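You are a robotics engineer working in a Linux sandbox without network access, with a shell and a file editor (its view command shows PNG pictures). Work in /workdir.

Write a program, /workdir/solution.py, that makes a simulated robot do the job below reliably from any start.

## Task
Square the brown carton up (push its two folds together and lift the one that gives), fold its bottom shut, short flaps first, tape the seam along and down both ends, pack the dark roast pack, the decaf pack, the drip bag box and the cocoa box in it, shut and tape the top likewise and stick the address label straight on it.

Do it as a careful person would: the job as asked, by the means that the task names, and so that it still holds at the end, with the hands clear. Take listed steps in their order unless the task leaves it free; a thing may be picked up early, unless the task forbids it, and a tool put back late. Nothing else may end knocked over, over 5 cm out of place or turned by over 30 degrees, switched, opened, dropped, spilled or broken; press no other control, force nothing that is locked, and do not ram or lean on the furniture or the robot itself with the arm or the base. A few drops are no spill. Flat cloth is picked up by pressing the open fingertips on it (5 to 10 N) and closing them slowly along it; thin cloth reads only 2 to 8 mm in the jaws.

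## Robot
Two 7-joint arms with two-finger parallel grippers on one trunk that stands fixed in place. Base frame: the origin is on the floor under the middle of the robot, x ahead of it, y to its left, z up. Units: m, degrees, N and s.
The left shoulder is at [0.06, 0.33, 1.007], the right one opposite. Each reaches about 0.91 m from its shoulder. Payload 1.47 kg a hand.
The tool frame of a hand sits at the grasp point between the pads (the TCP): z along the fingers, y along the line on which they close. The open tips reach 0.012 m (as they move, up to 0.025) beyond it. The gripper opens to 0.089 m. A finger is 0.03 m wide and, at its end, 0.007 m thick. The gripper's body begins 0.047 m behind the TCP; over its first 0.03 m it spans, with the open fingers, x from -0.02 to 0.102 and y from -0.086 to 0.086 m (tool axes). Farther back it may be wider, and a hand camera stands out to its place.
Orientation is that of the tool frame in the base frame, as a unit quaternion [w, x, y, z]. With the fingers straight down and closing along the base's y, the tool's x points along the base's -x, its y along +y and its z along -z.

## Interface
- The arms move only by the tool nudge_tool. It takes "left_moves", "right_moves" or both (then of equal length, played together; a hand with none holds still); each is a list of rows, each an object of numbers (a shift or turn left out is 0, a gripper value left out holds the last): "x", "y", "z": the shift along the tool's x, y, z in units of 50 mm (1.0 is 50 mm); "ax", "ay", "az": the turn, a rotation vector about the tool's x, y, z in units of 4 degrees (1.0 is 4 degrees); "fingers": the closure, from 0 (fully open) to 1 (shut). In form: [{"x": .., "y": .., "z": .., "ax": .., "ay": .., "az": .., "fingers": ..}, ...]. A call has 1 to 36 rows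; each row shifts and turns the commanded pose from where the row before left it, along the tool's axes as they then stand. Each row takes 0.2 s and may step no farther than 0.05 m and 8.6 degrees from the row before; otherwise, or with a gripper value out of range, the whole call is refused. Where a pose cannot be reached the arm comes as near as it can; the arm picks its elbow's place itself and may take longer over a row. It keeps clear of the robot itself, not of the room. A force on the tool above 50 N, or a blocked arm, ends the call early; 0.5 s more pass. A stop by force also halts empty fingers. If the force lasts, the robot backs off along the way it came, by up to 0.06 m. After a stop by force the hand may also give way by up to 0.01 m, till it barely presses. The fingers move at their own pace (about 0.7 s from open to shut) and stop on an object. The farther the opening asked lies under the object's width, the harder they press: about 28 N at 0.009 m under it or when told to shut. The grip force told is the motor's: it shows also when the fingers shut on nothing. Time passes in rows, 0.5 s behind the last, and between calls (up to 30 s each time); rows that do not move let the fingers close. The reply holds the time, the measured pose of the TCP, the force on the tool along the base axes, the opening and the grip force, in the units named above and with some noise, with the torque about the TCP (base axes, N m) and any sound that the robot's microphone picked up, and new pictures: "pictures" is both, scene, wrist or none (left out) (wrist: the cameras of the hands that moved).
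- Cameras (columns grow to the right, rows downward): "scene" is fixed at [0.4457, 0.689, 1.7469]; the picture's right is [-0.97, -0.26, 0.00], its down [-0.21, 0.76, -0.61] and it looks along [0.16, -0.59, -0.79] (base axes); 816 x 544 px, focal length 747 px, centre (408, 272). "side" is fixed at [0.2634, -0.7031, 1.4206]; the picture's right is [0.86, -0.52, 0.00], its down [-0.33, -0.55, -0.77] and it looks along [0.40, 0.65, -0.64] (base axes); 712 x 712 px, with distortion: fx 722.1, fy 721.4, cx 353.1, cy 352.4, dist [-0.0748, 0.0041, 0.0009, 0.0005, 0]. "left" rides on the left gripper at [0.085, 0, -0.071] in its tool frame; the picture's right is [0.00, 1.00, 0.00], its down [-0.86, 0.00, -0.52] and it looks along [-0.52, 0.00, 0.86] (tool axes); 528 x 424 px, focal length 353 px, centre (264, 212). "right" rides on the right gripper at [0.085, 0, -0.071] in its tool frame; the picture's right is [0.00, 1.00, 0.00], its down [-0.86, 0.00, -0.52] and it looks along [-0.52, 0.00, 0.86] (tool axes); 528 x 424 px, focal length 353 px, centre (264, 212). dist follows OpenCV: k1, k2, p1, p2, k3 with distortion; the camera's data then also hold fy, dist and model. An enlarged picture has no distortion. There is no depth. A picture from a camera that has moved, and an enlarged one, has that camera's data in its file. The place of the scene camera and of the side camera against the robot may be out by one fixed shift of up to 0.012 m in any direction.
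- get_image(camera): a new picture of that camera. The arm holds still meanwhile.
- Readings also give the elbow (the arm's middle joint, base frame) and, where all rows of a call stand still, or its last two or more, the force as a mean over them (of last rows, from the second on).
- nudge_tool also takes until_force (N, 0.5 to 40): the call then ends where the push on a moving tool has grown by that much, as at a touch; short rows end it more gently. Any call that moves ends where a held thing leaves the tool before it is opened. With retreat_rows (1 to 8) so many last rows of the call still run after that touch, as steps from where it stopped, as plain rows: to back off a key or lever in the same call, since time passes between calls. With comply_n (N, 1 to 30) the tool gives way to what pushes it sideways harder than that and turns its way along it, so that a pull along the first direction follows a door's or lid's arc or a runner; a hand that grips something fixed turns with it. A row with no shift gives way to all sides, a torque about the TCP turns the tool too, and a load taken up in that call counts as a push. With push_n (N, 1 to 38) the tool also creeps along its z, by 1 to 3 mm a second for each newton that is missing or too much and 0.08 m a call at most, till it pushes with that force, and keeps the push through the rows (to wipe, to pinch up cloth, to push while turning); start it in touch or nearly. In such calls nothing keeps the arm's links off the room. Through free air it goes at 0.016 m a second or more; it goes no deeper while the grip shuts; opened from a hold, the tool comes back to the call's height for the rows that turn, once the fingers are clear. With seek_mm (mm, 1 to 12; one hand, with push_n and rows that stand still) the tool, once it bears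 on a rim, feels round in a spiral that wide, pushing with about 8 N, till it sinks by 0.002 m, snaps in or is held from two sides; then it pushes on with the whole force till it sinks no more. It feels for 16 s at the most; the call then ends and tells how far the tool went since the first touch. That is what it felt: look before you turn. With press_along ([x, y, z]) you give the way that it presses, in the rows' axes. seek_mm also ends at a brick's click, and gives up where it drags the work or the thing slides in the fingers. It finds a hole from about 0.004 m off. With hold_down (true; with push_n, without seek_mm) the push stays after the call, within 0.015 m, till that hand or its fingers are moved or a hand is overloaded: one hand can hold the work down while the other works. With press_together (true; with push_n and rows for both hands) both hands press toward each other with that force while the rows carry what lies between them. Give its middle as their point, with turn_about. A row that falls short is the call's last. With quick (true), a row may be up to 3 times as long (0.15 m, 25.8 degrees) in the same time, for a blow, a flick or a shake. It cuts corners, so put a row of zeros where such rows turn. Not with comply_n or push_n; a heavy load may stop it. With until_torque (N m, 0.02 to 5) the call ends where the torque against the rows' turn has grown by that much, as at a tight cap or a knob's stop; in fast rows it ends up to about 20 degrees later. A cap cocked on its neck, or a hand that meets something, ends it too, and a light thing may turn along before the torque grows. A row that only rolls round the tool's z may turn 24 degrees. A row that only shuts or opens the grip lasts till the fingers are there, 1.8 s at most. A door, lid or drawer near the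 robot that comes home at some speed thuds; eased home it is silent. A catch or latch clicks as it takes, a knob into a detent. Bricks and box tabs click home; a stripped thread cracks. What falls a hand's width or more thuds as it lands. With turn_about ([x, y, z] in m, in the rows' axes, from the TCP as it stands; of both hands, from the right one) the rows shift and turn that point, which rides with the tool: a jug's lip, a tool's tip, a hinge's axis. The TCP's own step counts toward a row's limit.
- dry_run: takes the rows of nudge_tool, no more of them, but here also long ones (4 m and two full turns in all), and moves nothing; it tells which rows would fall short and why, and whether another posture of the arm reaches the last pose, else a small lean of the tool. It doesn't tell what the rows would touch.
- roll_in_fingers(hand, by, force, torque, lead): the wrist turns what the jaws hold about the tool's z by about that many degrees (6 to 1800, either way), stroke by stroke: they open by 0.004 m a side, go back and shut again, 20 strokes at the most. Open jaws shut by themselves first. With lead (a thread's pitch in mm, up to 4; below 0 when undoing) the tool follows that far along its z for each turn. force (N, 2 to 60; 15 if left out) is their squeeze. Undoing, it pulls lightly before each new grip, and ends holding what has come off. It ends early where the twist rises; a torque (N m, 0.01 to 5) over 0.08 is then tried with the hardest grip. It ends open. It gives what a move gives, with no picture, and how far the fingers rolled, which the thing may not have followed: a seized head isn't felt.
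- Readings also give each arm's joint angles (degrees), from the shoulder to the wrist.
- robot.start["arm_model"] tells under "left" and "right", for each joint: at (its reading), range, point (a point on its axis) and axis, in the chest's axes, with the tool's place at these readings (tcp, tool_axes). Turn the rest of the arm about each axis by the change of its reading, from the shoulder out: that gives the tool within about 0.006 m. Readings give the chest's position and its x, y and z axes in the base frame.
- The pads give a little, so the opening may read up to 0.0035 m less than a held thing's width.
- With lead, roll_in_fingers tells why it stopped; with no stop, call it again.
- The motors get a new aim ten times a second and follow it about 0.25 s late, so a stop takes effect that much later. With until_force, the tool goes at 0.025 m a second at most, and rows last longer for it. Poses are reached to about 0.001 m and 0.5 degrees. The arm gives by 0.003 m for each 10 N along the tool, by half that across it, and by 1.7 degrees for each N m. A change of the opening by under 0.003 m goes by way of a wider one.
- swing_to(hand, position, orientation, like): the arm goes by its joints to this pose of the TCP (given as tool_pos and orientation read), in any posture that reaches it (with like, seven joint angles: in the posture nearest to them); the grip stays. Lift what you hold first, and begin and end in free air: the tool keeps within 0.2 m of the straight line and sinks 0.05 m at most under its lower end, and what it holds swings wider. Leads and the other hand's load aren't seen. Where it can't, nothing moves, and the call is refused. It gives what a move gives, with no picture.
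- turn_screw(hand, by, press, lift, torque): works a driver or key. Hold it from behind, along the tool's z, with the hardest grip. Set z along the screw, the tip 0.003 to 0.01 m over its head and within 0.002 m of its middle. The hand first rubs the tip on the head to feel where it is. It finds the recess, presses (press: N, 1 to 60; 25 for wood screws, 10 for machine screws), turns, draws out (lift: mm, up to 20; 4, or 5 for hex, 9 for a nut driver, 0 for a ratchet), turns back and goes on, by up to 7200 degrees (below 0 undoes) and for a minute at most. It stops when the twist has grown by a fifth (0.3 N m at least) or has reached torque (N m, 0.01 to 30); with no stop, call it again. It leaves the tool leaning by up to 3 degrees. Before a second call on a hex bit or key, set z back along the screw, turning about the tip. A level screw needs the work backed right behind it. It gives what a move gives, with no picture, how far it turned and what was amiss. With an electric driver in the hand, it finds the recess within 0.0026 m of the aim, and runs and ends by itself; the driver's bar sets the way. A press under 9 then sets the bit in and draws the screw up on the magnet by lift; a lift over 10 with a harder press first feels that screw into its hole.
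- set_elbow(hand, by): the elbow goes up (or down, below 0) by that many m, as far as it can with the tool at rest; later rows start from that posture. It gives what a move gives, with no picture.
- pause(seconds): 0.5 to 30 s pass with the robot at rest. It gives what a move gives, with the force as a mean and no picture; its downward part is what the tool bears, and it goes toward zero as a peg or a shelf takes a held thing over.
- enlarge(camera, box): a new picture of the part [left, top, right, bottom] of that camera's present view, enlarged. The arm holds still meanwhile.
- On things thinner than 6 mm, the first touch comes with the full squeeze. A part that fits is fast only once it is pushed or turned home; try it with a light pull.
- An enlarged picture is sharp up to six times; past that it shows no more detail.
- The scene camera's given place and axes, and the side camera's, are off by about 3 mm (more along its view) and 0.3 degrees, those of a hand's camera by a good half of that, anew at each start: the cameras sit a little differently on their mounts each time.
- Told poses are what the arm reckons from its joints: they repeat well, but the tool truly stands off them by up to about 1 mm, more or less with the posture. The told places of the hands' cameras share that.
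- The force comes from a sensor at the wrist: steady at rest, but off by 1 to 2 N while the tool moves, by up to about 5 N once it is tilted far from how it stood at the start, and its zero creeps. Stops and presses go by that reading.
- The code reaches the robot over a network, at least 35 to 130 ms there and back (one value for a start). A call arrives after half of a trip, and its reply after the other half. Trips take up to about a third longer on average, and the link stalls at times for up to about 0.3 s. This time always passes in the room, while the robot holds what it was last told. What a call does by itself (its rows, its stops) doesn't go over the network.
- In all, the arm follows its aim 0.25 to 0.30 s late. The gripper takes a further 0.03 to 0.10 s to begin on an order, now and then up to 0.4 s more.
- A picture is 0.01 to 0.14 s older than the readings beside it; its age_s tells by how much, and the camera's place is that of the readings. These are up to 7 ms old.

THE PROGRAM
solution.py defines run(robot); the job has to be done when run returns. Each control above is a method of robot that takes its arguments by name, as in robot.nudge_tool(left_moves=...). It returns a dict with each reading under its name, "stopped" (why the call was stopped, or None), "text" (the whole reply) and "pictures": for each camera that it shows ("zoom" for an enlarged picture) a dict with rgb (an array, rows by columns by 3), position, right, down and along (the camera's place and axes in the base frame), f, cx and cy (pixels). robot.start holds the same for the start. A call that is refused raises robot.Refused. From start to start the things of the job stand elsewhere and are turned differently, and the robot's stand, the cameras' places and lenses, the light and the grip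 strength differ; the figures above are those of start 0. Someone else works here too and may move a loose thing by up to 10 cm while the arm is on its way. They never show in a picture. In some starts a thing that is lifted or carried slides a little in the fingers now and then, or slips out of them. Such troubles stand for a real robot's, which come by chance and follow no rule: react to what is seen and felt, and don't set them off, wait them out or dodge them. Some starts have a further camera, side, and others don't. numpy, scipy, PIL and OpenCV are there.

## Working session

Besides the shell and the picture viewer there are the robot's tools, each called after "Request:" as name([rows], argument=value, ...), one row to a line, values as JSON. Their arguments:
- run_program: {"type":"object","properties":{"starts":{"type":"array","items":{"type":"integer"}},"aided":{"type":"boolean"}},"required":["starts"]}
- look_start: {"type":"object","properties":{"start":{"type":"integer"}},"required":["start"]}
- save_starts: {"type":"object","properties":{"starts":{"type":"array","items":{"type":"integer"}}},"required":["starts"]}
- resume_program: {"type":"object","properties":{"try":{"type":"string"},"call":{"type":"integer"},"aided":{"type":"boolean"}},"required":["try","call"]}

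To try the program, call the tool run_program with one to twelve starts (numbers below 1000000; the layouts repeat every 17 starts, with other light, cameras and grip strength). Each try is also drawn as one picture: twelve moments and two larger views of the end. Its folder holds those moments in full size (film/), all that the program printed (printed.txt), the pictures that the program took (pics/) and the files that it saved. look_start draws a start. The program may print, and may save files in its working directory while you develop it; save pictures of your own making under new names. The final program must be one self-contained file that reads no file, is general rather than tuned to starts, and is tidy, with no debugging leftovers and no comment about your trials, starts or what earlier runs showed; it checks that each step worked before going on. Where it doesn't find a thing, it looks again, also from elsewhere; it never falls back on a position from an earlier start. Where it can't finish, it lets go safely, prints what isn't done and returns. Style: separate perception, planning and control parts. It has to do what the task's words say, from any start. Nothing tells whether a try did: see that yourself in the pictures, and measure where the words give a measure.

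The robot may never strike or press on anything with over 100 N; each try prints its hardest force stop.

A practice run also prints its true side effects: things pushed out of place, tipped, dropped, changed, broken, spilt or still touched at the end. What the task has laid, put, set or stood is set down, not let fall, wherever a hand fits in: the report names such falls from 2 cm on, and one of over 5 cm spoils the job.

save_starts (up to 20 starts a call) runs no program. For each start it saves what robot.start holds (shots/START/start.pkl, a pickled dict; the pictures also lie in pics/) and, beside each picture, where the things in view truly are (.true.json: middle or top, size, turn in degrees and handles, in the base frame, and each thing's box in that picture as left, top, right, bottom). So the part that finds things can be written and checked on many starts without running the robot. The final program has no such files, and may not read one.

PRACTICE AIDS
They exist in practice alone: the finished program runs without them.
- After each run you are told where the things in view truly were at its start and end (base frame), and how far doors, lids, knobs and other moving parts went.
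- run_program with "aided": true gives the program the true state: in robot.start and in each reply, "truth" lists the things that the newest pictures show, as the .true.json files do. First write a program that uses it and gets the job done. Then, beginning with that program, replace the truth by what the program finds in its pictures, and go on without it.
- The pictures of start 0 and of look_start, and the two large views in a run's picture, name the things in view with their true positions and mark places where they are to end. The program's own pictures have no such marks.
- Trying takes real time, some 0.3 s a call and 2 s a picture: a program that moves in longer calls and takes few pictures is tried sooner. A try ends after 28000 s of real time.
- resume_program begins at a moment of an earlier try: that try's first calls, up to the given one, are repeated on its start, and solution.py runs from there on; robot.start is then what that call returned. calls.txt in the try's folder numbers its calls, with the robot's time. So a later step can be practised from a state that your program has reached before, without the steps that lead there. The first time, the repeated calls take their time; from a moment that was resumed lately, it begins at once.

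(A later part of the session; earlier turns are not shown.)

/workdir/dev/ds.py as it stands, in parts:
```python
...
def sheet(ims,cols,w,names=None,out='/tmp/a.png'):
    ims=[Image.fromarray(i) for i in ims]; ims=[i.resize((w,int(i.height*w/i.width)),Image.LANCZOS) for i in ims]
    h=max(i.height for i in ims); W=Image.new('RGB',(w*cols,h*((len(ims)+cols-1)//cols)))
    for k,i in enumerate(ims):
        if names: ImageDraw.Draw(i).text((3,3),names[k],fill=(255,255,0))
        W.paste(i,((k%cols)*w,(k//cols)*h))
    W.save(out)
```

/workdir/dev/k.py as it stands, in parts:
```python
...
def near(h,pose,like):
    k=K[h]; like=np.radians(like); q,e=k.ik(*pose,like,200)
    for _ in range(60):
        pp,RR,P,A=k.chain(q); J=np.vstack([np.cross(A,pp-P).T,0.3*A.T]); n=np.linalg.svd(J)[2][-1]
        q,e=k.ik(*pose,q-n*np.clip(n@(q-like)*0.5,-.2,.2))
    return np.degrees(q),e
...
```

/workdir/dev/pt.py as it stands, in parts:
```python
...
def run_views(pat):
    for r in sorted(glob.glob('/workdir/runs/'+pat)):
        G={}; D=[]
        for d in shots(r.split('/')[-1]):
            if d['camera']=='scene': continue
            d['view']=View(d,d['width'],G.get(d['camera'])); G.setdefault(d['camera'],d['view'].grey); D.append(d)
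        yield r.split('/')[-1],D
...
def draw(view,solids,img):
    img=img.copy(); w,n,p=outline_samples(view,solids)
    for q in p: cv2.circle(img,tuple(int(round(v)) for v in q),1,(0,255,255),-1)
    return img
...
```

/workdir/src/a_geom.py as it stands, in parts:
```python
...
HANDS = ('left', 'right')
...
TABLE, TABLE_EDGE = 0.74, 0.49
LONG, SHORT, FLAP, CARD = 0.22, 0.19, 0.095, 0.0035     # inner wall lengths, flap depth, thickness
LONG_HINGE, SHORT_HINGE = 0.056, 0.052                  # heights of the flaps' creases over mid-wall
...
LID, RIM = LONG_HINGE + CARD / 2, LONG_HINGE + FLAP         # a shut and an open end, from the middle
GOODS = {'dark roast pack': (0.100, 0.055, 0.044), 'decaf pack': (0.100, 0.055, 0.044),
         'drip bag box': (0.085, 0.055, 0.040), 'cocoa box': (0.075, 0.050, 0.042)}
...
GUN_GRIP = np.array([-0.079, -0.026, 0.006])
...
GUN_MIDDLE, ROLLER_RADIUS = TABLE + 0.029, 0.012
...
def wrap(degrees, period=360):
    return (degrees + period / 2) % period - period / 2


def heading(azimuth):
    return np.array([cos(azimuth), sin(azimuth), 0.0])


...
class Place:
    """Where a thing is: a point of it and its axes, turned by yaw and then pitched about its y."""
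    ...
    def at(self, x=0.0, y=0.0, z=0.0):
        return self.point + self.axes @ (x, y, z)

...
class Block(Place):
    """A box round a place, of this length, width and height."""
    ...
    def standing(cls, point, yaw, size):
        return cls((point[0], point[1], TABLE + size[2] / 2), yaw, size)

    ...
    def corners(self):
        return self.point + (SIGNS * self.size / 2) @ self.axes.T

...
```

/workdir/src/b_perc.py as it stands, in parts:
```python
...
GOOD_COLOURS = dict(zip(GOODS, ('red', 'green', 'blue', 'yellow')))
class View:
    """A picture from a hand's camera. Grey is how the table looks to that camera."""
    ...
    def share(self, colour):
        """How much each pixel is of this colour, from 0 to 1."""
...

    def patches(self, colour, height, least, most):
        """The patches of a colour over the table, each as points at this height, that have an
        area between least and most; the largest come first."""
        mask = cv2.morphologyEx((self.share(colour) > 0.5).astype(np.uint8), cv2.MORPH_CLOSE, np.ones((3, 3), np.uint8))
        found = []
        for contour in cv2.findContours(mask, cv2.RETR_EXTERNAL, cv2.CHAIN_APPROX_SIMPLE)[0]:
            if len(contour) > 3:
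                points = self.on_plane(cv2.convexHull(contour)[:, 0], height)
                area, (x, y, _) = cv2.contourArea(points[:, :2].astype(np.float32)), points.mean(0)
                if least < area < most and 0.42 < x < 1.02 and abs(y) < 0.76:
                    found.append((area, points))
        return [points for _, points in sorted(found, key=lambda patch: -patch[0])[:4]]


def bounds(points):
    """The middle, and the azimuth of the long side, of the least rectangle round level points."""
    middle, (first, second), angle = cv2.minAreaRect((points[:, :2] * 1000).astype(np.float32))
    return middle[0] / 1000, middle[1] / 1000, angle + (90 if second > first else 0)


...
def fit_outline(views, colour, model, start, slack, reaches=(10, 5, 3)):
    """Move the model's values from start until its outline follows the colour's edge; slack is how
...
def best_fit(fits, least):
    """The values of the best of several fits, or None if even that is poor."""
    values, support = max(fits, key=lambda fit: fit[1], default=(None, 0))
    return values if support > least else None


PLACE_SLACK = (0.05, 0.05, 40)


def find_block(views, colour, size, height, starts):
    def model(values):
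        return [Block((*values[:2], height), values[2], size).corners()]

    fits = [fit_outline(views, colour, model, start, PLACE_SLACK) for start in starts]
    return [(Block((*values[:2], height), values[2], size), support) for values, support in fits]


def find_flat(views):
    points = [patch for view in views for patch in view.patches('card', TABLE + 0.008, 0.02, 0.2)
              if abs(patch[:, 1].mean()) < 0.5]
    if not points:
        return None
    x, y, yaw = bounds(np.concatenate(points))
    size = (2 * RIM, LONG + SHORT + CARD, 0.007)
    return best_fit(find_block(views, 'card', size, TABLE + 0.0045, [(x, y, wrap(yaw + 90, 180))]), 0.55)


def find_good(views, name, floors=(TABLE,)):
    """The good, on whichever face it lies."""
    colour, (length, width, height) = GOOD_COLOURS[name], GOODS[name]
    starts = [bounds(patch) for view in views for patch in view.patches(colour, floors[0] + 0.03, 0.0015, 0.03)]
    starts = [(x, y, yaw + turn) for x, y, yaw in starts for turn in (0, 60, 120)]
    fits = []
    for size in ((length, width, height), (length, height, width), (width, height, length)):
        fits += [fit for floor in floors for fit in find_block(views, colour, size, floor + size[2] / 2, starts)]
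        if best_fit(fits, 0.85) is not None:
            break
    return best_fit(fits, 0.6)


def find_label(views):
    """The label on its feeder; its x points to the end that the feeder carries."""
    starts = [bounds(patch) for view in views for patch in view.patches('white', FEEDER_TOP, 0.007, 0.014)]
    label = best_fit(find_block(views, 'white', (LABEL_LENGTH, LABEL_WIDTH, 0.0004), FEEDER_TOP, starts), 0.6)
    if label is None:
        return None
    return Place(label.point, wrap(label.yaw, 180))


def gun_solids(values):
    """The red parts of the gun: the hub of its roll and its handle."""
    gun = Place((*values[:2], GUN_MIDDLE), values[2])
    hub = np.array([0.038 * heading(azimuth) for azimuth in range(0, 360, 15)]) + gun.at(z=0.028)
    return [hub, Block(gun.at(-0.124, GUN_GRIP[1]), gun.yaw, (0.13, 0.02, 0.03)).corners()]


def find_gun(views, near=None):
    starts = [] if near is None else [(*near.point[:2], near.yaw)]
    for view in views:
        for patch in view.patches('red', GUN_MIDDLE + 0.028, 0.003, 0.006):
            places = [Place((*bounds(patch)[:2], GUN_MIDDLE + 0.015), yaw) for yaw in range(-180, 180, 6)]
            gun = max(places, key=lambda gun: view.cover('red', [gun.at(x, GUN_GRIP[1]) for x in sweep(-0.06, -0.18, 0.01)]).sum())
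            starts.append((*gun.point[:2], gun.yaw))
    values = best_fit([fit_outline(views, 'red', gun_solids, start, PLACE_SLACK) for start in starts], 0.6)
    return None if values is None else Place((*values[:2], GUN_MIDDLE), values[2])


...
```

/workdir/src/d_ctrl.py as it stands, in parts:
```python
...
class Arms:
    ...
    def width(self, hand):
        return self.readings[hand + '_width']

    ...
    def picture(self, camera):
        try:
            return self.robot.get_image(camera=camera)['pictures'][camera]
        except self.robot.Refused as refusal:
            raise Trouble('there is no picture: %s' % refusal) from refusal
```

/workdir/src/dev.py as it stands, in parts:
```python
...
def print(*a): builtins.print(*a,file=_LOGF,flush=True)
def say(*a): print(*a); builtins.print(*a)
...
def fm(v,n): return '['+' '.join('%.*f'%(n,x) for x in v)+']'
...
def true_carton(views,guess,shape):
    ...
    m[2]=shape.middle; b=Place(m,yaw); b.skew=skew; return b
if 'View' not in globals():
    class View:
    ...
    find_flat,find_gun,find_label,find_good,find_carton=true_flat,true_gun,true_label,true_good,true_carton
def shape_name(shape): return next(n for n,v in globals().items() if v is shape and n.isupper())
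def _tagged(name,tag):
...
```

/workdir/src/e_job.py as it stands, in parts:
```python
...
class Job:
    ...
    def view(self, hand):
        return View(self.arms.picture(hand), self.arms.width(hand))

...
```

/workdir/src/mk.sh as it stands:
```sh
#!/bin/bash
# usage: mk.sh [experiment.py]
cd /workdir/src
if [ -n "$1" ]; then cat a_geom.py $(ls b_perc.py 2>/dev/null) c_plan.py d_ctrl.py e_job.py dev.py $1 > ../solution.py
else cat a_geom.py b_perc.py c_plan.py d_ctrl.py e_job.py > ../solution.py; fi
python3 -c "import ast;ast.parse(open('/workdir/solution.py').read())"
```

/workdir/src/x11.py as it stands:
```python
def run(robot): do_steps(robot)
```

```bash
cd /workdir/src; cat e_job.py
```

```text
# ----------------------------------------------------------------------------------------------
# The job
# ----------------------------------------------------------------------------------------------
class Job:
    def __init__(self, robot):
        self.arms = Arms(robot)
        self.flat = self.box = self.gun = self.label = self.work = None
        self.goods, self.hand_for, self.stacks = {}, {}, dict.fromkeys(HANDS, 0.0)

    def home(self, *hands, **options):
        self.arms.go_both({hand: ready_pose(hand) for hand in hands or HANDS}, **options)
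        for hand in hands or HANDS:
            self.arms.take_posture(hand, READY_POSTURE, 25)

    # Looking

    def view(self, hand):
        return View(self.arms.picture(hand), self.arms.width(hand))

    def look(self, what, find, *viewpoints):
        """Go to one viewpoint ({hand: pose}) after the other until find sees the thing."""
        for poses in viewpoints:
            self.arms.go_both(poses, widths=dict.fromkeys(poses, FULL_WIDTH))
            found = find([self.view(hand) for hand in poses])
            if found is not None:
                return found
        raise Trouble('%s cannot be found' % what)

    def survey(self):
        for hand in sorted(HANDS, key=lambda hand: SIDE[hand] * self.arms.aim[hand][0][1]):
            self.arms.swing(hand, table_view(hand), READY_POSTURE)
        views = []

        def find(new_views):
            views.extend(new_views)
            found = [find_flat(views), find_gun(views), find_label(views)] + [find_good(views, name) for name in GOODS]
            return None if None in found else found

        self.flat, self.gun, self.label, *goods = self.look('a thing of the job', find, *table_views(*HANDS))
        self.goods = dict(zip(GOODS, goods))
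        self.hand_for, self.work = share_out(self.goods), work_place(self.label)

    def see_good(self, name):
        hand = self.hand_for[name]
        self.goods[name] = self.look('the ' + name, lambda views: find_good(views, name),
                                     {hand: close_view(hand, self.goods[name].point)}, *table_views(hand))
        return self.goods[name]

    def see_gun(self):
        self.gun = self.look('the tape gun', find_gun, {'right': close_view('right', self.gun.at(-0.03))},
                             *table_views('right'))

    def see_carton(self, shape, hands=HANDS):
        near = self.box.point * (1, 1, 0) + shape.middle * Z
        self.box = self.look('the carton', lambda views: find_carton(views, self.box, shape),
                             {hand: carton_view(hand, near) for hand in hands}, *table_views(*hands))
        return self.box

    def solids(self, but):
        """What stands on the table, but for one good and the carton."""
        return ([good for name, good in self.goods.items() if name != but]
                + gun_blocks(self.gun) + [feeder_block(self.label)])

    # Squaring up

    def make_room(self):
        """Slide the goods away from where the hands and the carton have to go."""
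        def in_the_way():
            return [name for name, good in self.goods.items() if min(good.clearance(block) for block in room) < -0.002]

        room = work_room(self.flat, self.work, self.gun)
        for _ in range(3):
            for name in in_the_way():
                good, hand = self.see_good(name), self.hand_for[name]
                slide = find_clearing(hand, good, self.solids(name), self.label, self.flat, self.work, room)
                if slide is not None and name in in_the_way():
                    self.slide(hand, *slide)
                    self.see_good(name)
        if in_the_way():
            raise Trouble('the %s is in the way' % in_the_way()[0])

    def lift_fold(self, hinge):
        """Push the folds together and begin to lift the left one; True if it gives."""
        arms = self.arms
        arms.go_both(squeezing(hinge, 0.02, 0.25), squeezing(hinge, 0.012, 0.06), widths=dict.fromkeys(HANDS, 0))
        arms.settle()
        arms.go_both(squeezing(hinge, 0.01, 0.015))
        arms.go_both(squeezing(hinge, 0.01), step=0.005)
        free = arms.force('left') - arms.force('right')
        arms.go_both(squeezing(hinge, -SQUEEZE), step=0.002)
        self.note('squeeze %.1f' % ((arms.force('left') - arms.force('right') - free) @ hinge.y / 2))
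        arms.go_both(*[opening(hinge, angle, 0) for angle in sweep(0, 10, 1)])
        self.note('squeeze %.1f' % ((arms.force('left') - arms.force('right') - free) @ hinge.y / 2))
        if (arms.force('left') - arms.force('right') - free) @ hinge.y / 2 > 8:
            return True
        arms.go_both(squeezing(hinge, 0.02, 0.06), squeezing(hinge, 0.02, 0.25))
        return False

    def overbend(self, hinge, path, seconds):
        """Hold the walls well past square, so that they spring back to square."""
        self.arms.go('left', *path)
        self.arms.wait(seconds)
        self.arms.go('left', *[bending(hinge, angle) for angle in sweep(OVERBEND, 62, 4)],
                     shifted(bending(hinge, 62), 0.08 * (Y + Z)))
        self.home()
        self.box = Place(hinge.at(0, -SHORT / 2, END), hinge.yaw, -90)
        self.see_carton(TUBE)

    def square_up(self):
        arms = self.arms
        for _ in range(3):
            self.make_room()
            self.flat = self.look('the flat carton', find_flat, *table_views(*HANDS, asides=(0.2, 0.3)))
            hinge = hinge_of_flat(self.flat)
            if self.lift_fold(hinge):
                break
        else:
            raise Trouble('the fold does not give')
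        slide = squaring_slide(hinge)
        arms.go_both(*[opening(hinge, angle, slide) for angle in sweep(10, 96, 2.5)])
        arms.go('right', *[shifted(arms.aim['right'], up * Z - aside * hinge.y)
                           for aside, up in ((0.03, 0.01), (0.06, 0.08), (0.14, 0.22))], step=0.025)
        hinge = Place(hinge.at(0, slide), hinge.yaw)
        self.overbend(hinge, [bending(hinge, angle, ramp(angle, (113, 0.222), (124, 0.2)), ramp(angle, (110, 0), (115, 0.004)))
                              for angle in sweep(96, OVERBEND, 2.5)], 18)
        for seconds in (10, 25):
            if self.box.skew < -4:
                hinge = hinge_of_tube(self.box, 90 + self.box.skew)
                arms.go('left', shifted(bending(hinge, 75 + self.box.skew), 0.08 * (Y + Z)), width=0)
                self.overbend(hinge, [bending(hinge, angle) for angle in sweep(72 + self.box.skew, OVERBEND, 3)], seconds)
        if abs(self.box.skew) > 9:
            raise Trouble('the carton is not square')

    # Carrying the carton between both hands

    def carry(self, box, path, grip):
        arms = self.arms
        arms.go_both(clamp_approach(box, grip), clamp_poses(box, 0.02, grip), widths={'left': 0, 'right': CLAMP_WIDTH})
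        arms.settle()
        free, gap = arms.force('left') - arms.force('right'), 0.002
        while True:
            arms.go_both(clamp_poses(box, gap, grip), step=0.006)
            squeeze = (arms.force('left') - arms.force('right') - free) @ box.y / 2
            if squeeze > 9:
                break
            gap -= max(0.001, (10.5 - max(squeeze, 4)) / 1300)
            if gap < -0.03:
                raise Trouble('the hands have not met the carton')
        end = path[-1]
        down = Place(end.point * (1, 1, 0) + (resting_height(end.pitch, LID) - 0.001) * Z, end.yaw, end.pitch)
        arms.go_both(*[clamp_poses(place, gap, grip) for place in [Place(box.point + 0.012 * Z, box.yaw, box.pitch)] + path],
                     step=0.015, turn=6)
        arms.go_both(clamp_poses(Place(down.point + 0.014 * Z, down.yaw, down.pitch), gap, grip), step=0.015)
        arms.go_both(clamp_poses(down, gap, grip), step=0.004)
        arms.go_both(clamp_poses(down, gap + 0.014, grip), step=0.004)
        arms.go_both(clamp_poses(down, 0.02, grip), clamp_approach(down, grip))
        self.home()
        self.box = Place(down.point + 0.001 * Z, down.yaw)

    def stand_up(self):
        self.carry(self.box, stand_up_path(self.box, self.work), (0.025, -0.01))

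    def turn_over(self):
        self.carry(self.see_carton(BOTTOM_SHUT), turn_over_path(self.box, self.work), (0, -0.02))

    # The goods

    def slide(self, hand, press, shift):
        """Draw a good over the table with the shut fingertips on its top."""
        arms = self.arms
        arms.go(hand, raised(hand, press, 1.02), shifted(press, 0.03 * Z), width=0)
        arms.settle(hand)
        depth, push = arms.feel(hand, lambda d: shifted(press, -d * Z), Z, -0.002, 0.012, 2.0)
        bearing = shifted(press, -(depth + (6.5 - push) / STIFFNESS) * Z)
        arms.go(hand, bearing, bearing, shifted(bearing, shift), step=0.008)
        self.note('slid', hand)
        arms.go(hand, shifted(press, shift + 0.012 * Z), step=0.008)
        arms.go(hand, raised(hand, shifted(press, shift), 1.02))

    def reach_good(self, name):
        """Bring the open hand over a good, which is first slid free if need be; gives the grasp."""
        arms, hand = self.arms, self.hand_for[name]
        solid = self.solids(name) + [carton_block(self.box)]
        obstacles = solid + [label_block(self.label)]
        for _ in range(6):
            good = self.see_good(name)
            grasp = find_grasp(hand, good, obstacles)
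            if grasp is None:
                slide = find_slide(hand, good, solid, obstacles, lambda there: find_grasp(hand, there, obstacles))
                if slide is None:
                    break
                self.slide(hand, *slide)
                self.goods[name] = good.moved(slide[1])
                continue
            arms.go(hand, self.over_carton(hand, grasp), shifted(grasp, 0.075 * Z), width=good.size[1] + GOOD_GRIP_PLAY)
            arms.settle(hand)
            near = find_good([self.view(hand)], name)
            if near is not None and near.gap_to(good) < 0.012:
                self.goods[name] = near
                return good_grasp(near, azimuth_of(grasp[1][:, 0]) + wrap(near.yaw - good.yaw, 180))
            arms.go(hand, self.over_carton(hand, grasp))
        raise Trouble('the %s cannot be reached' % name)

    def over_carton(self, hand, pose):
        return raised(hand, pose, self.box.point[2] + RIM + 0.065)

    def pick(self, name):
        arms, hand = self.arms, self.hand_for[name]
        for _ in range(3):
            grasp = self.reach_good(name)
            arms.go(hand, shifted(grasp, 0.035 * Z))
            if arms.go(hand, grasp, guard=8) and abs(arms.grip(hand, 0) - self.goods[name].size[1]) < 0.006:
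                arms.carrying[hand] = True
                arms.go(hand, shifted(grasp, 0.02 * Z), step=0.01)
                arms.go(hand, shifted(grasp, 0.075 * Z), self.over_carton(hand, grasp))
                return
            arms.grip(hand, self.goods[name].size[1] + GOOD_GRIP_PLAY)
            arms.go(hand, shifted(grasp, 0.075 * Z), self.over_carton(hand, grasp))
        raise Trouble('the %s cannot be picked up' % name)

    def put_in(self, name):
        arms, box, hand, good = self.arms, self.box, self.hand_for[name], self.goods[name]
        spot = stack_pose(box, hand, good, self.stacks[hand])
        entry = shifted(spot, SIDE[hand] * 0.018 * box.x)
        over = self.over_carton(hand, entry)
        arms.go(hand, over)
        arms.settle(hand)
        self.view(hand)
        clear = max(self.stacks.values()) - self.stacks[hand] + 0.015
        if not arms.go(hand, shifted(entry, clear * Z), shifted(spot, clear * Z), shifted(spot, 0.010 * Z), guard=9):
            raise Trouble('the %s does not go in' % name)
        arms.feel(hand, lambda d: shifted(spot, -d * Z), Z, -0.002, 0.012, 3.0)
        arms.carrying[hand] = False
        arms.grip(hand, good.size[1] + 0.012)
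        arms.go(hand, shifted(spot, 0.04 * Z), shifted(entry, 0.06 * Z), over, step=0.025)
        self.view(hand)
        self.stacks[hand] += good.size[2]

    def pack(self, name):
        self.see_carton(TOP_OPEN)
        self.pick(name)
        self.put_in(name)
        del self.goods[name]
        self.home(self.hand_for[name])

    # Flaps

    def fold_short_flap(self, end, angle):
        arms, box = self.arms, self.box
        arms.go('right', short_flap_pose(box, end, 0, 0.035), width=0)
        arms.settle('right')
        arms.go('right', short_flap_pose(box, end, 0, 0.011))
        arms.go('right', short_flap_pose(box, end, 0), step=0.004)
        arms.go('right', *[short_flap_pose(box, end, a) for a in sweep(0, angle, 5)])
        arms.go('right', *[short_flap_pose(box, end, a, 0.003 + (angle - a) * 0.0002) for a in sweep(angle, 50, 10)],
                short_flap_pose(box, end, 45, 0.05))

    def fold_long_flap(self, hand):
        arms, box = self.arms, self.box
        along = -0.03 if hand == 'left' else 0.0
        arms.go(hand, long_flap_pose(box, hand, 0, 0.008, along), width=0)
        if not arms.go(hand, *[long_flap_pose(box, hand, a, -0.003, along) for a in (0, 8, 16, 24)], guard=14):
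            raise Trouble('a long flap is jammed')
        arms.go(hand, *[long_flap_pose(box, hand, a, -0.003, along) for a in sweep(24, 90, 7)],
                long_flap_pose(box, hand, 90, -0.012, along), step=0.012)

    def fold_flaps(self, depth):
        arms, box = self.arms, self.box
        arms.go('right', (box.at(-0.05, -0.16, RIM + 0.06), short_flap_pose(box, -1, 0)[1]), width=0)
        for end in (-1, 1):
            self.fold_short_flap(end, depth)
        outside = shifted(long_flap_pose(box, 'right', 0, 0.09), 0.06 * Z)
        arms.go('right', outside)
        arms.go('left', shifted(short_flaps_hold(box, 0.12), 0.12 * Y), short_flaps_hold(box, 0.12), width=FULL_WIDTH)
        arms.go('left', short_flaps_hold(box, 0.08), short_flaps_hold(box, 0.04), short_flaps_hold(box, -0.008), step=0.015)
        self.fold_long_flap('right')
        arms.go('left', short_flaps_hold(box, 0.04), short_flaps_hold(box, 0.125))
        arms.go('left', shifted(long_flap_pose(box, 'left', 0, 0.05, -0.03), 0.06 * Z), width=0)
        self.fold_long_flap('left')
        arms.wait(2)
        arms.go_both(*[{hand: long_flap_pose(box, hand, a, gap, -0.03 if hand == 'left' else 0.0) for hand in HANDS}
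                       for a, gap in [(a, 0) for a in sweep(96, 36, 12)] + [(25, 0.07)]])
        self.home()

    def fold_bottom(self):
        self.see_carton(BOTTOM_OPEN)
        self.fold_flaps(98)

    def fold_top(self):
        self.see_carton(TOP_OPEN)
        self.fold_flaps(96)

    # The tape gun

    def take_gun(self):
        arms = self.arms
        self.see_gun()
        gun = self.gun
        arms.go('right', gun_grasp(gun, 0.15), gun_grasp(gun, 0.07), width=0.055)
        arms.settle('right')
        self.view('right')
        arms.go('right', gun_grasp(gun), step=0.02)
        if not 0.017 < arms.grip('right', 0) < 0.027:
            raise Trouble('the gun is not in the fingers')
        arms.carrying['right'] = True
        arms.go('right', gun_grasp(gun, 0.02), shifted(gun_grasp(gun, 0.2), -0.05 * gun.x), step=0.02)
        arms.go('right', GUN_WAYPOINT, GUN_HANGING)
        self.straighten_gun()

    def straighten_gun(self):
        """The gun's weight turns it in the fingers; turn it back against the left fingertips."""
        arms = self.arms
        arms.go('left', shifted(GUN_STOP, 0.12 * Y), GUN_STOP, width=0)
        arms.settle()
        for _ in range(6):
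            gap = arms.pose('left')[0][1] - TIP - arms.pose('right')[0][1] - GUN_PLATE
            if gap < 0.001:
                break
            if not arms.shift('right', gap * Y, guard=14):
                raise Trouble('the gun does not straighten')
            self.note('gap %.1f' % (gap * 1000))
        arms.shift('right', -0.05 * Y)

    def return_gun(self):
        arms, gun = self.arms, self.gun
        arms.go('right', (np.array([0.56, -0.38, 1.14]), leaning(-100, 40)), shifted(gun_grasp(gun, 0.2), -0.05 * gun.x))
        arms.go('right', gun_grasp(gun, 0.14))
        arms.go('right', gun_grasp(gun, 0.02), gun_grasp(gun, -0.001), step=0.012)
        arms.carrying['right'] = False
        arms.grip('right', 0.055)
        arms.go('right', gun_grasp(gun, 0.06), gun_grasp(gun, 0.15))
        self.home('right')

    def tape(self):
        arms, box = self.arms, self.box
        track = Track(box)

        def roll(normal, depth, poses, free, wanted):
            for pose in poses:
                arms.go('right', pose(depth), step=0.01)
                force = arms.force('right') - free
                depth += float(np.clip((wanted - force @ normal) / STIFFNESS, -0.003, 0.003))
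                self.note('push %.1f drag %.1f depth %.1f' % (force @ normal, force @ np.cross(box.y, normal), depth * 1000))
                if force @ np.cross(box.y, normal) > 6:
                    raise Trouble('the gun does not roll')
            return depth

        arms.go_both({'left': (np.array([0.45, 0.30, 1.12]), seam_hold(box, 0)[1]), 'right': track.above()},
                     widths={'left': SEAM_HOLD_WIDTH})
        free_top = arms.force('right')
        arms.go('right', (arms.aim['right'][0], track.end_wall(0, 0)[1]))
        free_end = arms.force('right')
        arms.go('right', track.above())
        arms.go('right', track.before())
        arms.take_posture('right', ELBOW_OUT_POSTURE, 0)
        arms.set_elbow('right', box.point[2] + 0.24)
        arms.go('right', track.start_wall(START_LEG, -0.025))
        arms.go('left', seam_hold(box, 0.10), seam_hold(box, 0.07))
        arms.settle()
        arms.go('left', seam_hold(box, -0.0145), step=0.015)
        free, arms.sounds = arms.force('right'), ''
        depth, push = arms.feel('right', lambda d: track.start_wall(START_LEG, d), box.x, -0.010, 0.018, 1.5)
        track.lengthen(push / STIFFNESS - depth)
        self.note('early %.1f' % ((push / STIFFNESS - depth) * 1000))
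        depth = roll(box.x, 0.005, [lambda d, z=z: track.start_wall(z, d) for z in (START_LEG, 0.03, 0.008)], free, 5.5)
        if 'rip' not in arms.sounds:
            raise Trouble('the tape does not stick')
        arms.go('right', *track.first_corner(depth, 0.0025))
        top = roll(Z, 0.005, [lambda d, x=x: track.top(x, d) for x in (0.082, 0.075)], free_top, 8)
        arms.go('left', seam_hold(box, 0.0), seam_hold(box, 0.025), step=0.012)
        arms.go('left', flank_hold(box, 0.03), flank_hold(box, 0.004), width=0)
        arms.go('left', flank_hold(box, -0.0125), step=0.006)
        top = roll(Z, top, [lambda d, x=x: track.top(x, d) for x in (0.02, -0.045, -END + 0.012)], free_top, 8)
        arms.go('right', *track.second_corner(top - 0.001, 0.003))
        depth = roll(-box.x, 0.004, [lambda d, z=z: track.end_wall(z, d, ramp(z, (0.006, -56), (0.016, track.END_SWING)))
                                     for z in (0.006, 0.010, 0.016, 0.030, END_LEG)], free_end, 5.5)
        arms.sounds = ''
        arms.go('right', *[track.end_wall(END_LEG, depth * 0.7, swing) for swing in (-50, -44, -38)], step=0.02)
        arms.go('right', track.end_wall(END_LEG, -0.03, -38), track.after())
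        arms.go('left', flank_hold(box, 0.0), flank_hold(box, 0.03), step=0.012)
        self.home('left')
        arms.go('right', track.above(), track.before())
        arms.set_elbow('right', 1.3)

    def seal(self, folded, shut):
        self.see_carton(folded)
        self.take_gun()
        self.tape()
        self.return_gun()
        self.see_carton(shut)
        self.arms.go_both(tape_views(self.box))
        self.view('left'), self.view('right')
        self.home()

    # The label

    def stick_label(self):
        arms = self.arms
        spot = label_spot(self.see_carton(TOP_SHUT))
        self.home('right')
        label = self.label = self.look('the label', find_label, {'left': close_view('left', self.label.point)},
                                       *table_views('left'))
        arms.go('left', (np.array([0.60, 0.34, 1.02]), leaning(180, 70)), label_hold(label, 22, -0.04, 0.12),
                label_hold(label, 20, -0.04, 0.003), width=0.028)
        arms.settle('left')
        arms.go('left', label_hold(label, 17, 0, 0.003), step=0.01)
        arms.grip('left', 0.008)
        arms.grip('left', 0)
        arms.go('left', label_hold(label, 17, 0, 0.012), label_hold(label, 17, -0.01, 0.05), step=0.005)
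        arms.go('left', label_hold(label, 17, -0.02, 0.16), label_laying(spot, 0.12), label_laying(spot, 0.065), step=0.02)
        arms.settle('left')
        self.view('left')
        arms.go('left', *[label_laying(spot, height) for height in sweep(0.065, 0.012, 0.004)])
        arms.go('right', label_dab(spot, 0.035, 0, 0.12), label_dab(spot, 0.035, 0, 0.03), width=0)
        arms.settle('right')
        depth, _ = arms.feel('right', lambda d: label_dab(spot, 0.035, 0, -d), Z, 0.0, 0.02, 5)

        def dab(x, y):
            arms.go('right', shifted(arms.aim['right'], (depth + 0.01) * Z), label_dab(spot, x, y, 0.01),
                    label_dab(spot, x, y, -depth), step=0.008)

        dab(0, 0)
        arms.grip('left', 0.008)
        arms.shift('left', 0.003 * Z - 0.03 * spot.x, step=0.003)
        arms.shift('left', 0.06 * Z - 0.03 * spot.x)
        self.home('left')
        for x, y in ((-1, 0), (-1, 1), (0, 1), (1, 1), (1, -1), (0, -1), (-1, -1)):
            dab(0.037 * x, 0.03 * y)
        arms.shift('right', 0.08 * Z)
        self.home('right')
        self.see_carton(TOP_SHUT)
        self.home()

    def note(self, text, hand='right'):
        pass

    def steps(self):
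        return ([('finding the things', self.survey),
                 ('squaring the carton up', self.square_up),
                 ('standing it bottom-up', self.stand_up),
                 ('folding its bottom shut', self.fold_bottom),
                 ('taping its bottom', lambda: self.seal(BOTTOM_FOLDED, BOTTOM_SHUT)),
                 ('turning it over', self.turn_over)]
                + [('packing the ' + name, lambda name=name: self.pack(name)) for name in GOODS]
                + [('folding its top shut', self.fold_top),
                   ('taping its top', lambda: self.seal(TOP_FOLDED, TOP_SHUT)),
                   ('sticking the label on', self.stick_label)])
```

```bash
cd /workdir; cat dev/pt.py dev/ds.py dev/log.sh; cat /tmp/t.py; ls runs | tail -30; df -h . | tail -1
```

```text
import sys,time; sys.path.insert(0,'/workdir/dev')
from ds import *
for f in ('a_geom','b_perc','c_plan'): exec(open(f'/workdir/src/{f}.py').read())
np.set_printoptions(precision=1,suppress=True,linewidth=200)
_bf=best_fit; SUP=[0]
def best_fit(fits,least):
    SUP[0]=max([f[1] for f in fits],default=0); return _bf(fits,least)
def run_views(pat):
    for r in sorted(glob.glob('/workdir/runs/'+pat)):
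        G={}; D=[]
        for d in shots(r.split('/')[-1]):
            if d['camera']=='scene': continue
            d['view']=View(d,d['width'],G.get(d['camera'])); G.setdefault(d['camera'],d['view'].grey); D.append(d)
        yield r.split('/')[-1],D
def tgun(T): g=Place(T['red tape gun']['centre'],T['red tape gun']['yaw']); return Place(g.at(0.0355,0.0085),g.yaw)
def err(p,t,period=180):
    if p is None: return np.r_[np.nan,np.nan,np.nan,SUP[0]*100]
    return np.r_[(t.axes.T@(p.point-t.point))[:2]*1000,wrap(p.yaw-t.yaw,period),SUP[0]*100]
def draw(view,solids,img):
    img=img.copy(); w,n,p=outline_samples(view,solids)
    for q in p: cv2.circle(img,tuple(int(round(v)) for v in q),1,(0,255,255),-1)
    return img
def report(E):
    for k,v in E.items():
        a=np.array([e for _,e in v]); ok=~np.isnan(a[:,0])
        print('%-22s n=%d fail=%d mean'%(k,len(a),(~ok).sum()),a[ok].mean(0),'sd',a[ok].std(0),'max',np.abs(a[ok][:,:-1]).max(0),'minsup %.0f'%a[ok][:,-1].min(),[(n,int(e[-1])) for n,e in v if np.isnan(e[0])][:5])
import pickle,glob,cv2,numpy as np
from PIL import Image,ImageDraw
def load(f):
    d=pickle.load(open(f,'rb')); d['rgb']=cv2.imdecode(d['rgb'],1); d['file']=f; return d
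def shots(pat,tag=None):
    for f in sorted(glob.glob('/workdir/runs/%s/d_*.pkl'%pat)):
        d=pickle.load(open(f,'rb'))
        if tag is None or (d['tag'] or '').startswith(tag):
            d['rgb']=cv2.imdecode(d['rgb'],1); d['file']=f; d['name']=f.split('/')[-2]+'/'+f.split('/')[-1][2:-4]; yield d
def sheet(ims,cols,w,names=None,out='/tmp/a.png'):
    ims=[Image.fromarray(i) for i in ims]; ims=[i.resize((w,int(i.height*w/i.width)),Image.LANCZOS) for i in ims]
    h=max(i.height for i in ims); W=Image.new('RGB',(w*cols,h*((len(ims)+cols-1)//cols)))
    for k,i in enumerate(ims):
        if names: ImageDraw.Draw(i).text((3,3),names[k],fill=(255,255,0))
        W.paste(i,((k%cols)*w,(k//cols)*h))
    W.save(out)
#!/bin/bash
# compact log: log.sh run_start from to width
grep -v '^      C' /workdir/runs/$1*/log.txt | sed -e 's/ q\[[^]]*\]//g; s/ el \[.*//; s/ dev \[[^]]*\] \[[^]]*\]//; s/; the commanded pose.*//' | paste -sd' ' | sed 's/ \([0-9]* \(t[0-9]\)\)/\n\1/g' | sed 's/  */ /g; s/\.[0-9]\/[0-9]*//' | cut -c1-${4:-170} | sed -n "$2,$3p"
exec(open('/workdir/dev/pt.py').read())
E={}; t0=time.time()
for r,D in run_views('060_*'):
    T=D[-1]['T']; add=lambda k,e:E.setdefault(k,[]).append((r[-2:],e))
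    V=[d['view'] for d in D[:2]]; c=T['brown carton']
    add('flat',err(find_flat(V),Place(np.array(c['centre'])+0.095*heading(c['yaw']),c['yaw']+90)))
    L=Place(T['address label']['centre'],T['address label']['yaw']+90)
    add('label far',err(find_label(V),L)); add('gun far',err(find_gun(V),tgun(T),360))
    for n in GOODS: add('far '+n,err(find_good(V,n),Place(T[n]['centre'],T[n]['yaw'])))
    for d in D:
        k,_,n=d['tag'].partition(' '); V=[d['view']]
        if k in('good','hover'): add(d['tag'],err(find_good(V,n),Place(T[n]['centre'],T[n]['yaw'])))
        if k=='label': add(k,err(find_label(V),L))
        if k=='gun': add(k,err(find_gun(V),tgun(T),360))
        if k=='gunhover': add(k,err(find_gun(V,tgun(T)),tgun(T),360))
report(E); print(time.time()-t0)
051_start7
052_start7
053_start7
054_start7
055_start7
056_start7
057_start7
058_start7
059_start18
059_start19
059_start20
059_start21
060_start22
060_start23
060_start24
060_start25
060_start26
060_start27
060_start28
060_start29
060_start30
060_start31
060_start32
060_start33
061_start34
061_start35
061_start38
061_start40
061_start42
061_start50
/dev/vda        252G  2.2G   79G   3% /
```

```bash
cd /workdir/src; python3 - <<'E'
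import re
s=open('b_perc.py').read()
old=s[s.index("PLACE_SLACK = (0.05"):s.index("def find_label(views):")]
new='''PLACE_SLACK = (0.05, 0.05, 40)


def find_block(views, colour, size, height, starts, rounding=0.0):
    def model(values):
        return [Block((*values[:2], height), values[2], np.subtract(size, rounding)).corners()]

    fits = [fit_outline(views, colour, model, start, PLACE_SLACK) for start in starts]
    return [(Block((*values[:2], height), values[2], size), support) for values, support in fits]


def flat_solids(values):
    """The flat carton: its walls, the flaps on its left and the thicker ones on its right."""
    flat = Place((*values[:2], TABLE), values[2])
    return [Block(flat.at(0, y, z), flat.yaw, size).corners()
            for y, z, size in ((-0.0015, 0.004, (2 * LONG_HINGE, 0.411, 0.006)), (0.0997, 0.004, (0.301, 0.199, 0.006)),
                               (-0.0967, 0.008, (0.302, 0.213, 0.008)))]


def find_flat(views):
    points = [patch for view in views for patch in view.patches('card', TABLE + 0.008, 0.02, 0.2)
              if abs(patch[:, 1].mean()) < 0.5]
    if not points:
        return None
    x, y, yaw = bounds(np.concatenate(points))
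    values = best_fit([fit_outline(views, 'card', flat_solids, (x, y, wrap(yaw + 90, 180)), PLACE_SLACK)], 0.55)
    return None if values is None else Block.standing(values, values[2], (2 * RIM, LONG + SHORT + CARD, 0.012))


def find_good(views, name, near=None, floors=(TABLE,)):
    """The good, on whichever face it lies."""
    colour, (length, width, height) = GOOD_COLOURS[name], GOODS[name]
    rounding = (0.0035, 0.0025, 0.001) if 'pack' in name else 0.001
    starts = [bounds(patch) for view in views for patch in view.patches(colour, floors[0] + 0.03, 0.0015, 0.03)]
    starts = [(x, y, yaw + turn) for x, y, yaw in starts for turn in (0, 60, 120)]
    fits = [] if near is None else find_block(views, colour, near.size, near.point[2], [(*near.point[:2], near.yaw)], rounding)
    for size in ((length, width, height), (length, height, width), (width, height, length)):
        if best_fit(fits, 0.8) is None:
            fits += [fit for floor in floors for fit in find_block(views, colour, size, floor + size[2] / 2, starts, rounding)]
    return best_fit(fits, 0.55)


'''
s=s.replace(old,new)
old=s[s.index("def gun_solids(values):"):s.index("def find_gun(")]
new='''def gun_solids(values):
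    """The red parts of the gun: the hub of its roll and its handle."""
    gun = Place((*values[:2], GUN_MIDDLE), values[2])
    hub = np.array([0.0376 * heading(azimuth) for azimuth in range(0, 360, 15)]) + gun.at(-0.0018, 0.0011, 0.028)
    return [hub, Block(gun.at(-0.124, GUN_GRIP[1]), gun.yaw, (0.128, 0.02, 0.03)).corners()]


'''
s=s.replace(old,new)
open('b_perc.py','w').write(s)
s=open('e_job.py').read()
s=s.replace("""        self.goods, self.hand_for, self.stacks = {}, {}, dict.fromkeys(HANDS, 0.0)
""","""        self.goods, self.hand_for, self.stacks = {}, {}, dict.fromkeys(HANDS, 0.0)
        self.greys = {}
""")
s=s.replace("""        return View(self.arms.picture(hand), self.arms.width(hand))
""","""        view = View(self.arms.picture(hand), self.arms.width(hand), self.greys.get(hand))
        self.greys[hand] = view.grey
        return view
""")
s=s.replace("near = find_good([self.view(hand)], name)","near = find_good([self.view(hand)], name, good)")
open('e_job.py','w').write(s)
E
sed -i "s/add(d\['tag'\],err(find_good(V,n),/add(d['tag'],err(find_good(V,n,Block.standing(np.array(T[n]['centre'])+(.003,-.002,0),T[n]['yaw']+2,GOODS[n]) if k=='hover' else None),/; s/060_\*/06[01]_*/" /tmp/t.py; cp /tmp/t.py ../dev/t_things.py; python3 /tmp/t.py
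```

```text
Traceback (most recent call last):
  File "/tmp/t.py", line 8, in <module>
    add('label far',err(find_label(V),L)); add('gun far',err(find_gun(V),tgun(T),360))
                                                                         ~~~~^^^
  File "<string>", line 15, in tgun
KeyError: 'red tape gun'
```

```bash
cd /workdir/src; sed -i "s/06\[01\]_\*/060_*/" /tmp/t.py; cp /tmp/t.py ../dev/t_things.py; python3 /tmp/t.py
```

```text
flat                   n=12 fail=5 mean [ 0.3  0.3  0.3 87.4] sd [ 0.7  2.2  0.3 10.9] max [1.5 3.3 0.6] minsup 66 [('26', 52), ('27', 33), ('29', 46), ('31', 46), ('33', 17)]
label far              n=12 fail=0 mean [  1.1  -1.    0.1 100. ] sd [1.7 1.7 0.3 0. ] max [4.1 5.2 0.6] minsup 100 []
gun far                n=12 fail=0 mean [-0.8  2.3  0.8 97.4] sd [2.  2.3 0.3 1.6] max [3.5 7.8 1.4] minsup 95 []
far dark roast pack    n=12 fail=0 mean [ 0.2  0.   0.  96. ] sd [1.4 1.9 0.4 6.1] max [3.  3.4 0.8] minsup 80 []
far decaf pack         n=12 fail=0 mean [-1.9 -0.1  0.2 91.8] sd [1.4 1.7 0.8 8.3] max [3.7 3.1 2.5] minsup 79 []
far drip bag box       n=12 fail=0 mean [-0.3 -0.5  0.1 89.2] sd [1.5 2.7 0.9 6.6] max [3.7 5.4 2.4] minsup 80 []
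far cocoa box          n=12 fail=0 mean [-1.8 -1.  -0.  91.2] sd [2.  1.9 0.5 8.9] max [6.3 3.7 1. ] minsup 78 []
good dark roast pack   n=12 fail=0 mean [  0.2  -0.5  -0.1 100. ] sd [1.4 1.6 0.2 0. ] max [2.6 3.8 0.4] minsup 100 []
good decaf pack        n=12 fail=0 mean [-1.8  0.1  0.  99.8] sd [1.5 1.2 0.6 0.6] max [4.  2.5 1.6] minsup 98 []
hover dark roast pack  n=12 fail=0 mean [-0.5 -0.4 -0.1 95. ] sd [2.4 1.7 0.4 7.6] max [3.6 4.2 0.6] minsup 72 []
hover decaf pack       n=12 fail=0 mean [-0.  -0.  -0.  84.6] sd [ 1.6  0.9  0.6 13. ] max [3.  1.8 1.5] minsup 59 []
good drip bag box      n=12 fail=0 mean [ 0.  -0.1  0.1 98.8] sd [1.5 2.1 0.3 2.9] max [3.4 5.2 0.6] minsup 90 []
good cocoa box         n=12 fail=0 mean [-1.1 -0.5 -0.1 99.6] sd [1.7 1.4 0.3 1.4] max [4.  2.2 0.7] minsup 95 []
hover cocoa box        n=10 fail=0 mean [-1.1 -0.1  0.  96.1] sd [1.1 0.9 0.4 6.1] max [2.6 1.8 0.7] minsup 80 []
label                  n=12 fail=0 mean [ 1.4 -0.7 -0.  99.6] sd [1.2 1.6 0.4 0.6] max [3.5 4.8 0.6] minsup 98 []
gun                    n=12 fail=0 mean [ 0.3  0.4  0.1 99.5] sd [1.4 1.3 0.2 1.1] max [3.  3.2 0.6] minsup 96 []
gunhover               n=11 fail=0 mean [ 2.8 -0.5 -0.2 91.6] sd [1.8 1.  0.3 2.5] max [5.7 2.1 0.7] minsup 87 []
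hover drip bag box     n=9 fail=0 mean [ 0.3  0.1  0.2 99.7] sd [1.9 2.2 0.3 0.5] max [3.7 4.9 0.9] minsup 98 []
9.878592729568481
```

```bash
cd /workdir; cat > /tmp/t2.py <<'E'
exec(open('/workdir/dev/pt.py').read())
ims=[];nm=[]
for r,D in run_views('060_*'):
    if r[-2:] not in('26','27','33','22'): continue
    T=D[-1]['T']; V=[d['view'] for d in D[:2]]; c=T['brown carton']
    t=Place(np.array(c['centre'])+0.095*heading(c['yaw']),c['yaw']+90)
    points = [patch for view in V for patch in view.patches('card', TABLE + 0.008, 0.02, 0.2) if abs(patch[:, 1].mean()) < 0.5]
    print(r,len(points),np.array(bounds(np.concatenate(points)))*[1000,1000,1],t.point*1000,t.yaw, fit_outline(V,'card',flat_solids,(*t.point[:2],t.yaw),PLACE_SLACK))
    for d in D[:2]:
        im=draw(d['view'],flat_solids((*t.point[:2],t.yaw)),d['rgb']); ims.append(im); nm.append(r)
        ims.append(np.dstack([(d['view'].share('card')*255).astype(np.uint8)]*3)); nm.append('')
sheet(ims,4,400,nm)
E
python3 /tmp/t2.py
```

```text
060_start22 2 [ 631.  -174.8   83.9] [ 629.4 -170.3  742. ] -7.0 (array([ 0.6, -0.2, -6.6]), 0.9679144385026738)
060_start26 2 [ 682.3 -107.9   90.1] [680. -60. 742.] 0.0 (array([ 0.7, -0.1,  0. ]), 0.925)
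060_start27 2 [ 677.5 -113.7   92.7] [672.3 -68.9 742. ] 2.0 (array([ 0.7, -0.1,  2. ]), 0.6967213114754098)
060_start33 2 [ 729.1 -137.7  175.8] [ 671.4 -129.8  742. ] -4.0 (array([ 0.7, -0.1, -3.9]), 0.9828326180257511)
```

View /tmp/a.png

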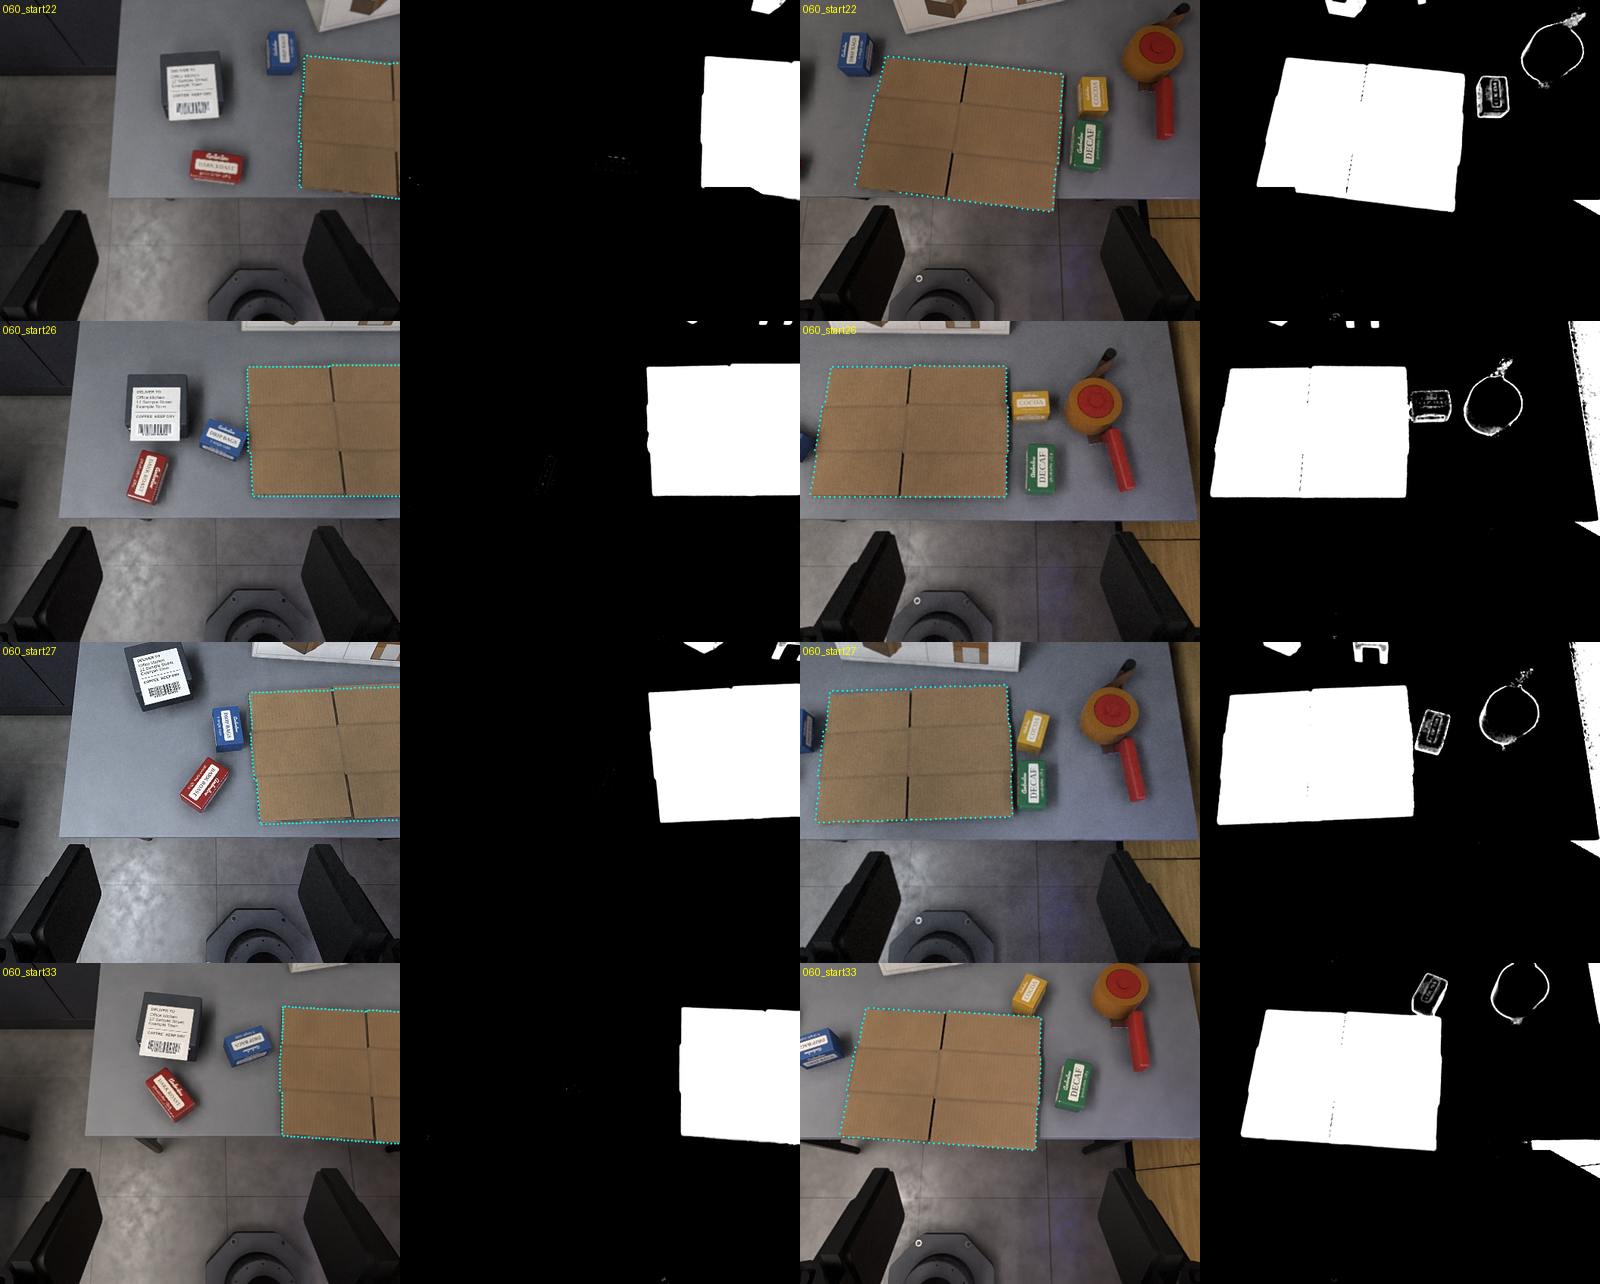

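```bash
cd /workdir/src; python3 - <<'E'
s=open('b_perc.py').read()
old=s[s.index("    def patches("):s.index("        found = []\n        for contour")]
new='''    def patches(self, colour, height, least, most, thinnest=1):
        """The patches of a colour over the table, each as points at this height, that have an
        area between least and most; the largest come first. Thinnest is in pixels."""
        mask = cv2.morphologyEx((self.share(colour) > 0.5).astype(np.uint8), cv2.MORPH_CLOSE, np.ones((3, 3), np.uint8))
        mask = cv2.morphologyEx(mask, cv2.MORPH_OPEN, np.ones((thinnest, thinnest), np.uint8))
'''
s=s.replace(old,new)
s=s.replace("view.patches('card', TABLE + 0.008, 0.02, 0.2)","view.patches('card', TABLE + 0.008, 0.02, 0.2, 21)")
open('b_perc.py','w').write(s)
s=open('dev.py').read()
old=s[s.index("if 'View' not in globals():"):s.index("def shape_name")]
new='''_find_carton=find_carton; _best_fit=best_fit
def best_fit(fits,least):
    LOG['sup']=max([f[1] for f in fits],default=0); return _best_fit(fits,least)
TRUST=True
def find_carton(views,near,shape):
    b=_find_carton(views,near,shape)
    if 'brown carton' not in T:
        print('   fit',None if b is None else (fm(b.point*1000,0),'%.1f skew %.1f'%(b.yaw,b.skew),fm(b.flaps,0)),'sup %.2f'%LOG['sup']); return b
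    t=true_carton(views,near,shape)
    if b is None: say('   NO FIT',shape_name(shape),'sup %.2f'%LOG['sup'],'call',LOG['n']); return t if TRUST else None
    e=t.axes.T@(b.point-t.point)*1000; ey=wrap(b.yaw-t.yaw,180)
    print('   fit err',shape_name(shape),fm(e,1),'%.1f'%ey,'skew %.1f/%.1f'%(b.skew,t.skew),fm(b.flaps,0),'sup %.2f'%LOG['sup'])
    if np.linalg.norm(e)>6 or abs(ey)>3:
        say('   BAD FIT',shape_name(shape),fm(e,1),'%.1f'%ey,'sup %.2f'%LOG['sup'],'call',LOG['n']); return t if TRUST else b
    return b
'''
s=s.replace(old,new)
open('dev.py','w').write(s)
E
python3 /tmp/t.py | head -3; ./mk.sh x11.py
```

```text
flat                   n=12 fail=0 mean [ 0.4  0.1  0.2 88.9] sd [ 0.7  1.7  0.3 10.7] max [1.7 3.3 0.6] minsup 67 []
label far              n=12 fail=0 mean [  1.1  -1.    0.1 100. ] sd [1.7 1.7 0.3 0. ] max [4.1 5.2 0.6] minsup 100 []
gun far                n=12 fail=0 mean [-0.8  2.3  0.8 97.4] sd [2.  2.3 0.3 1.6] max [3.5 7.8 1.4] minsup 95 []
```

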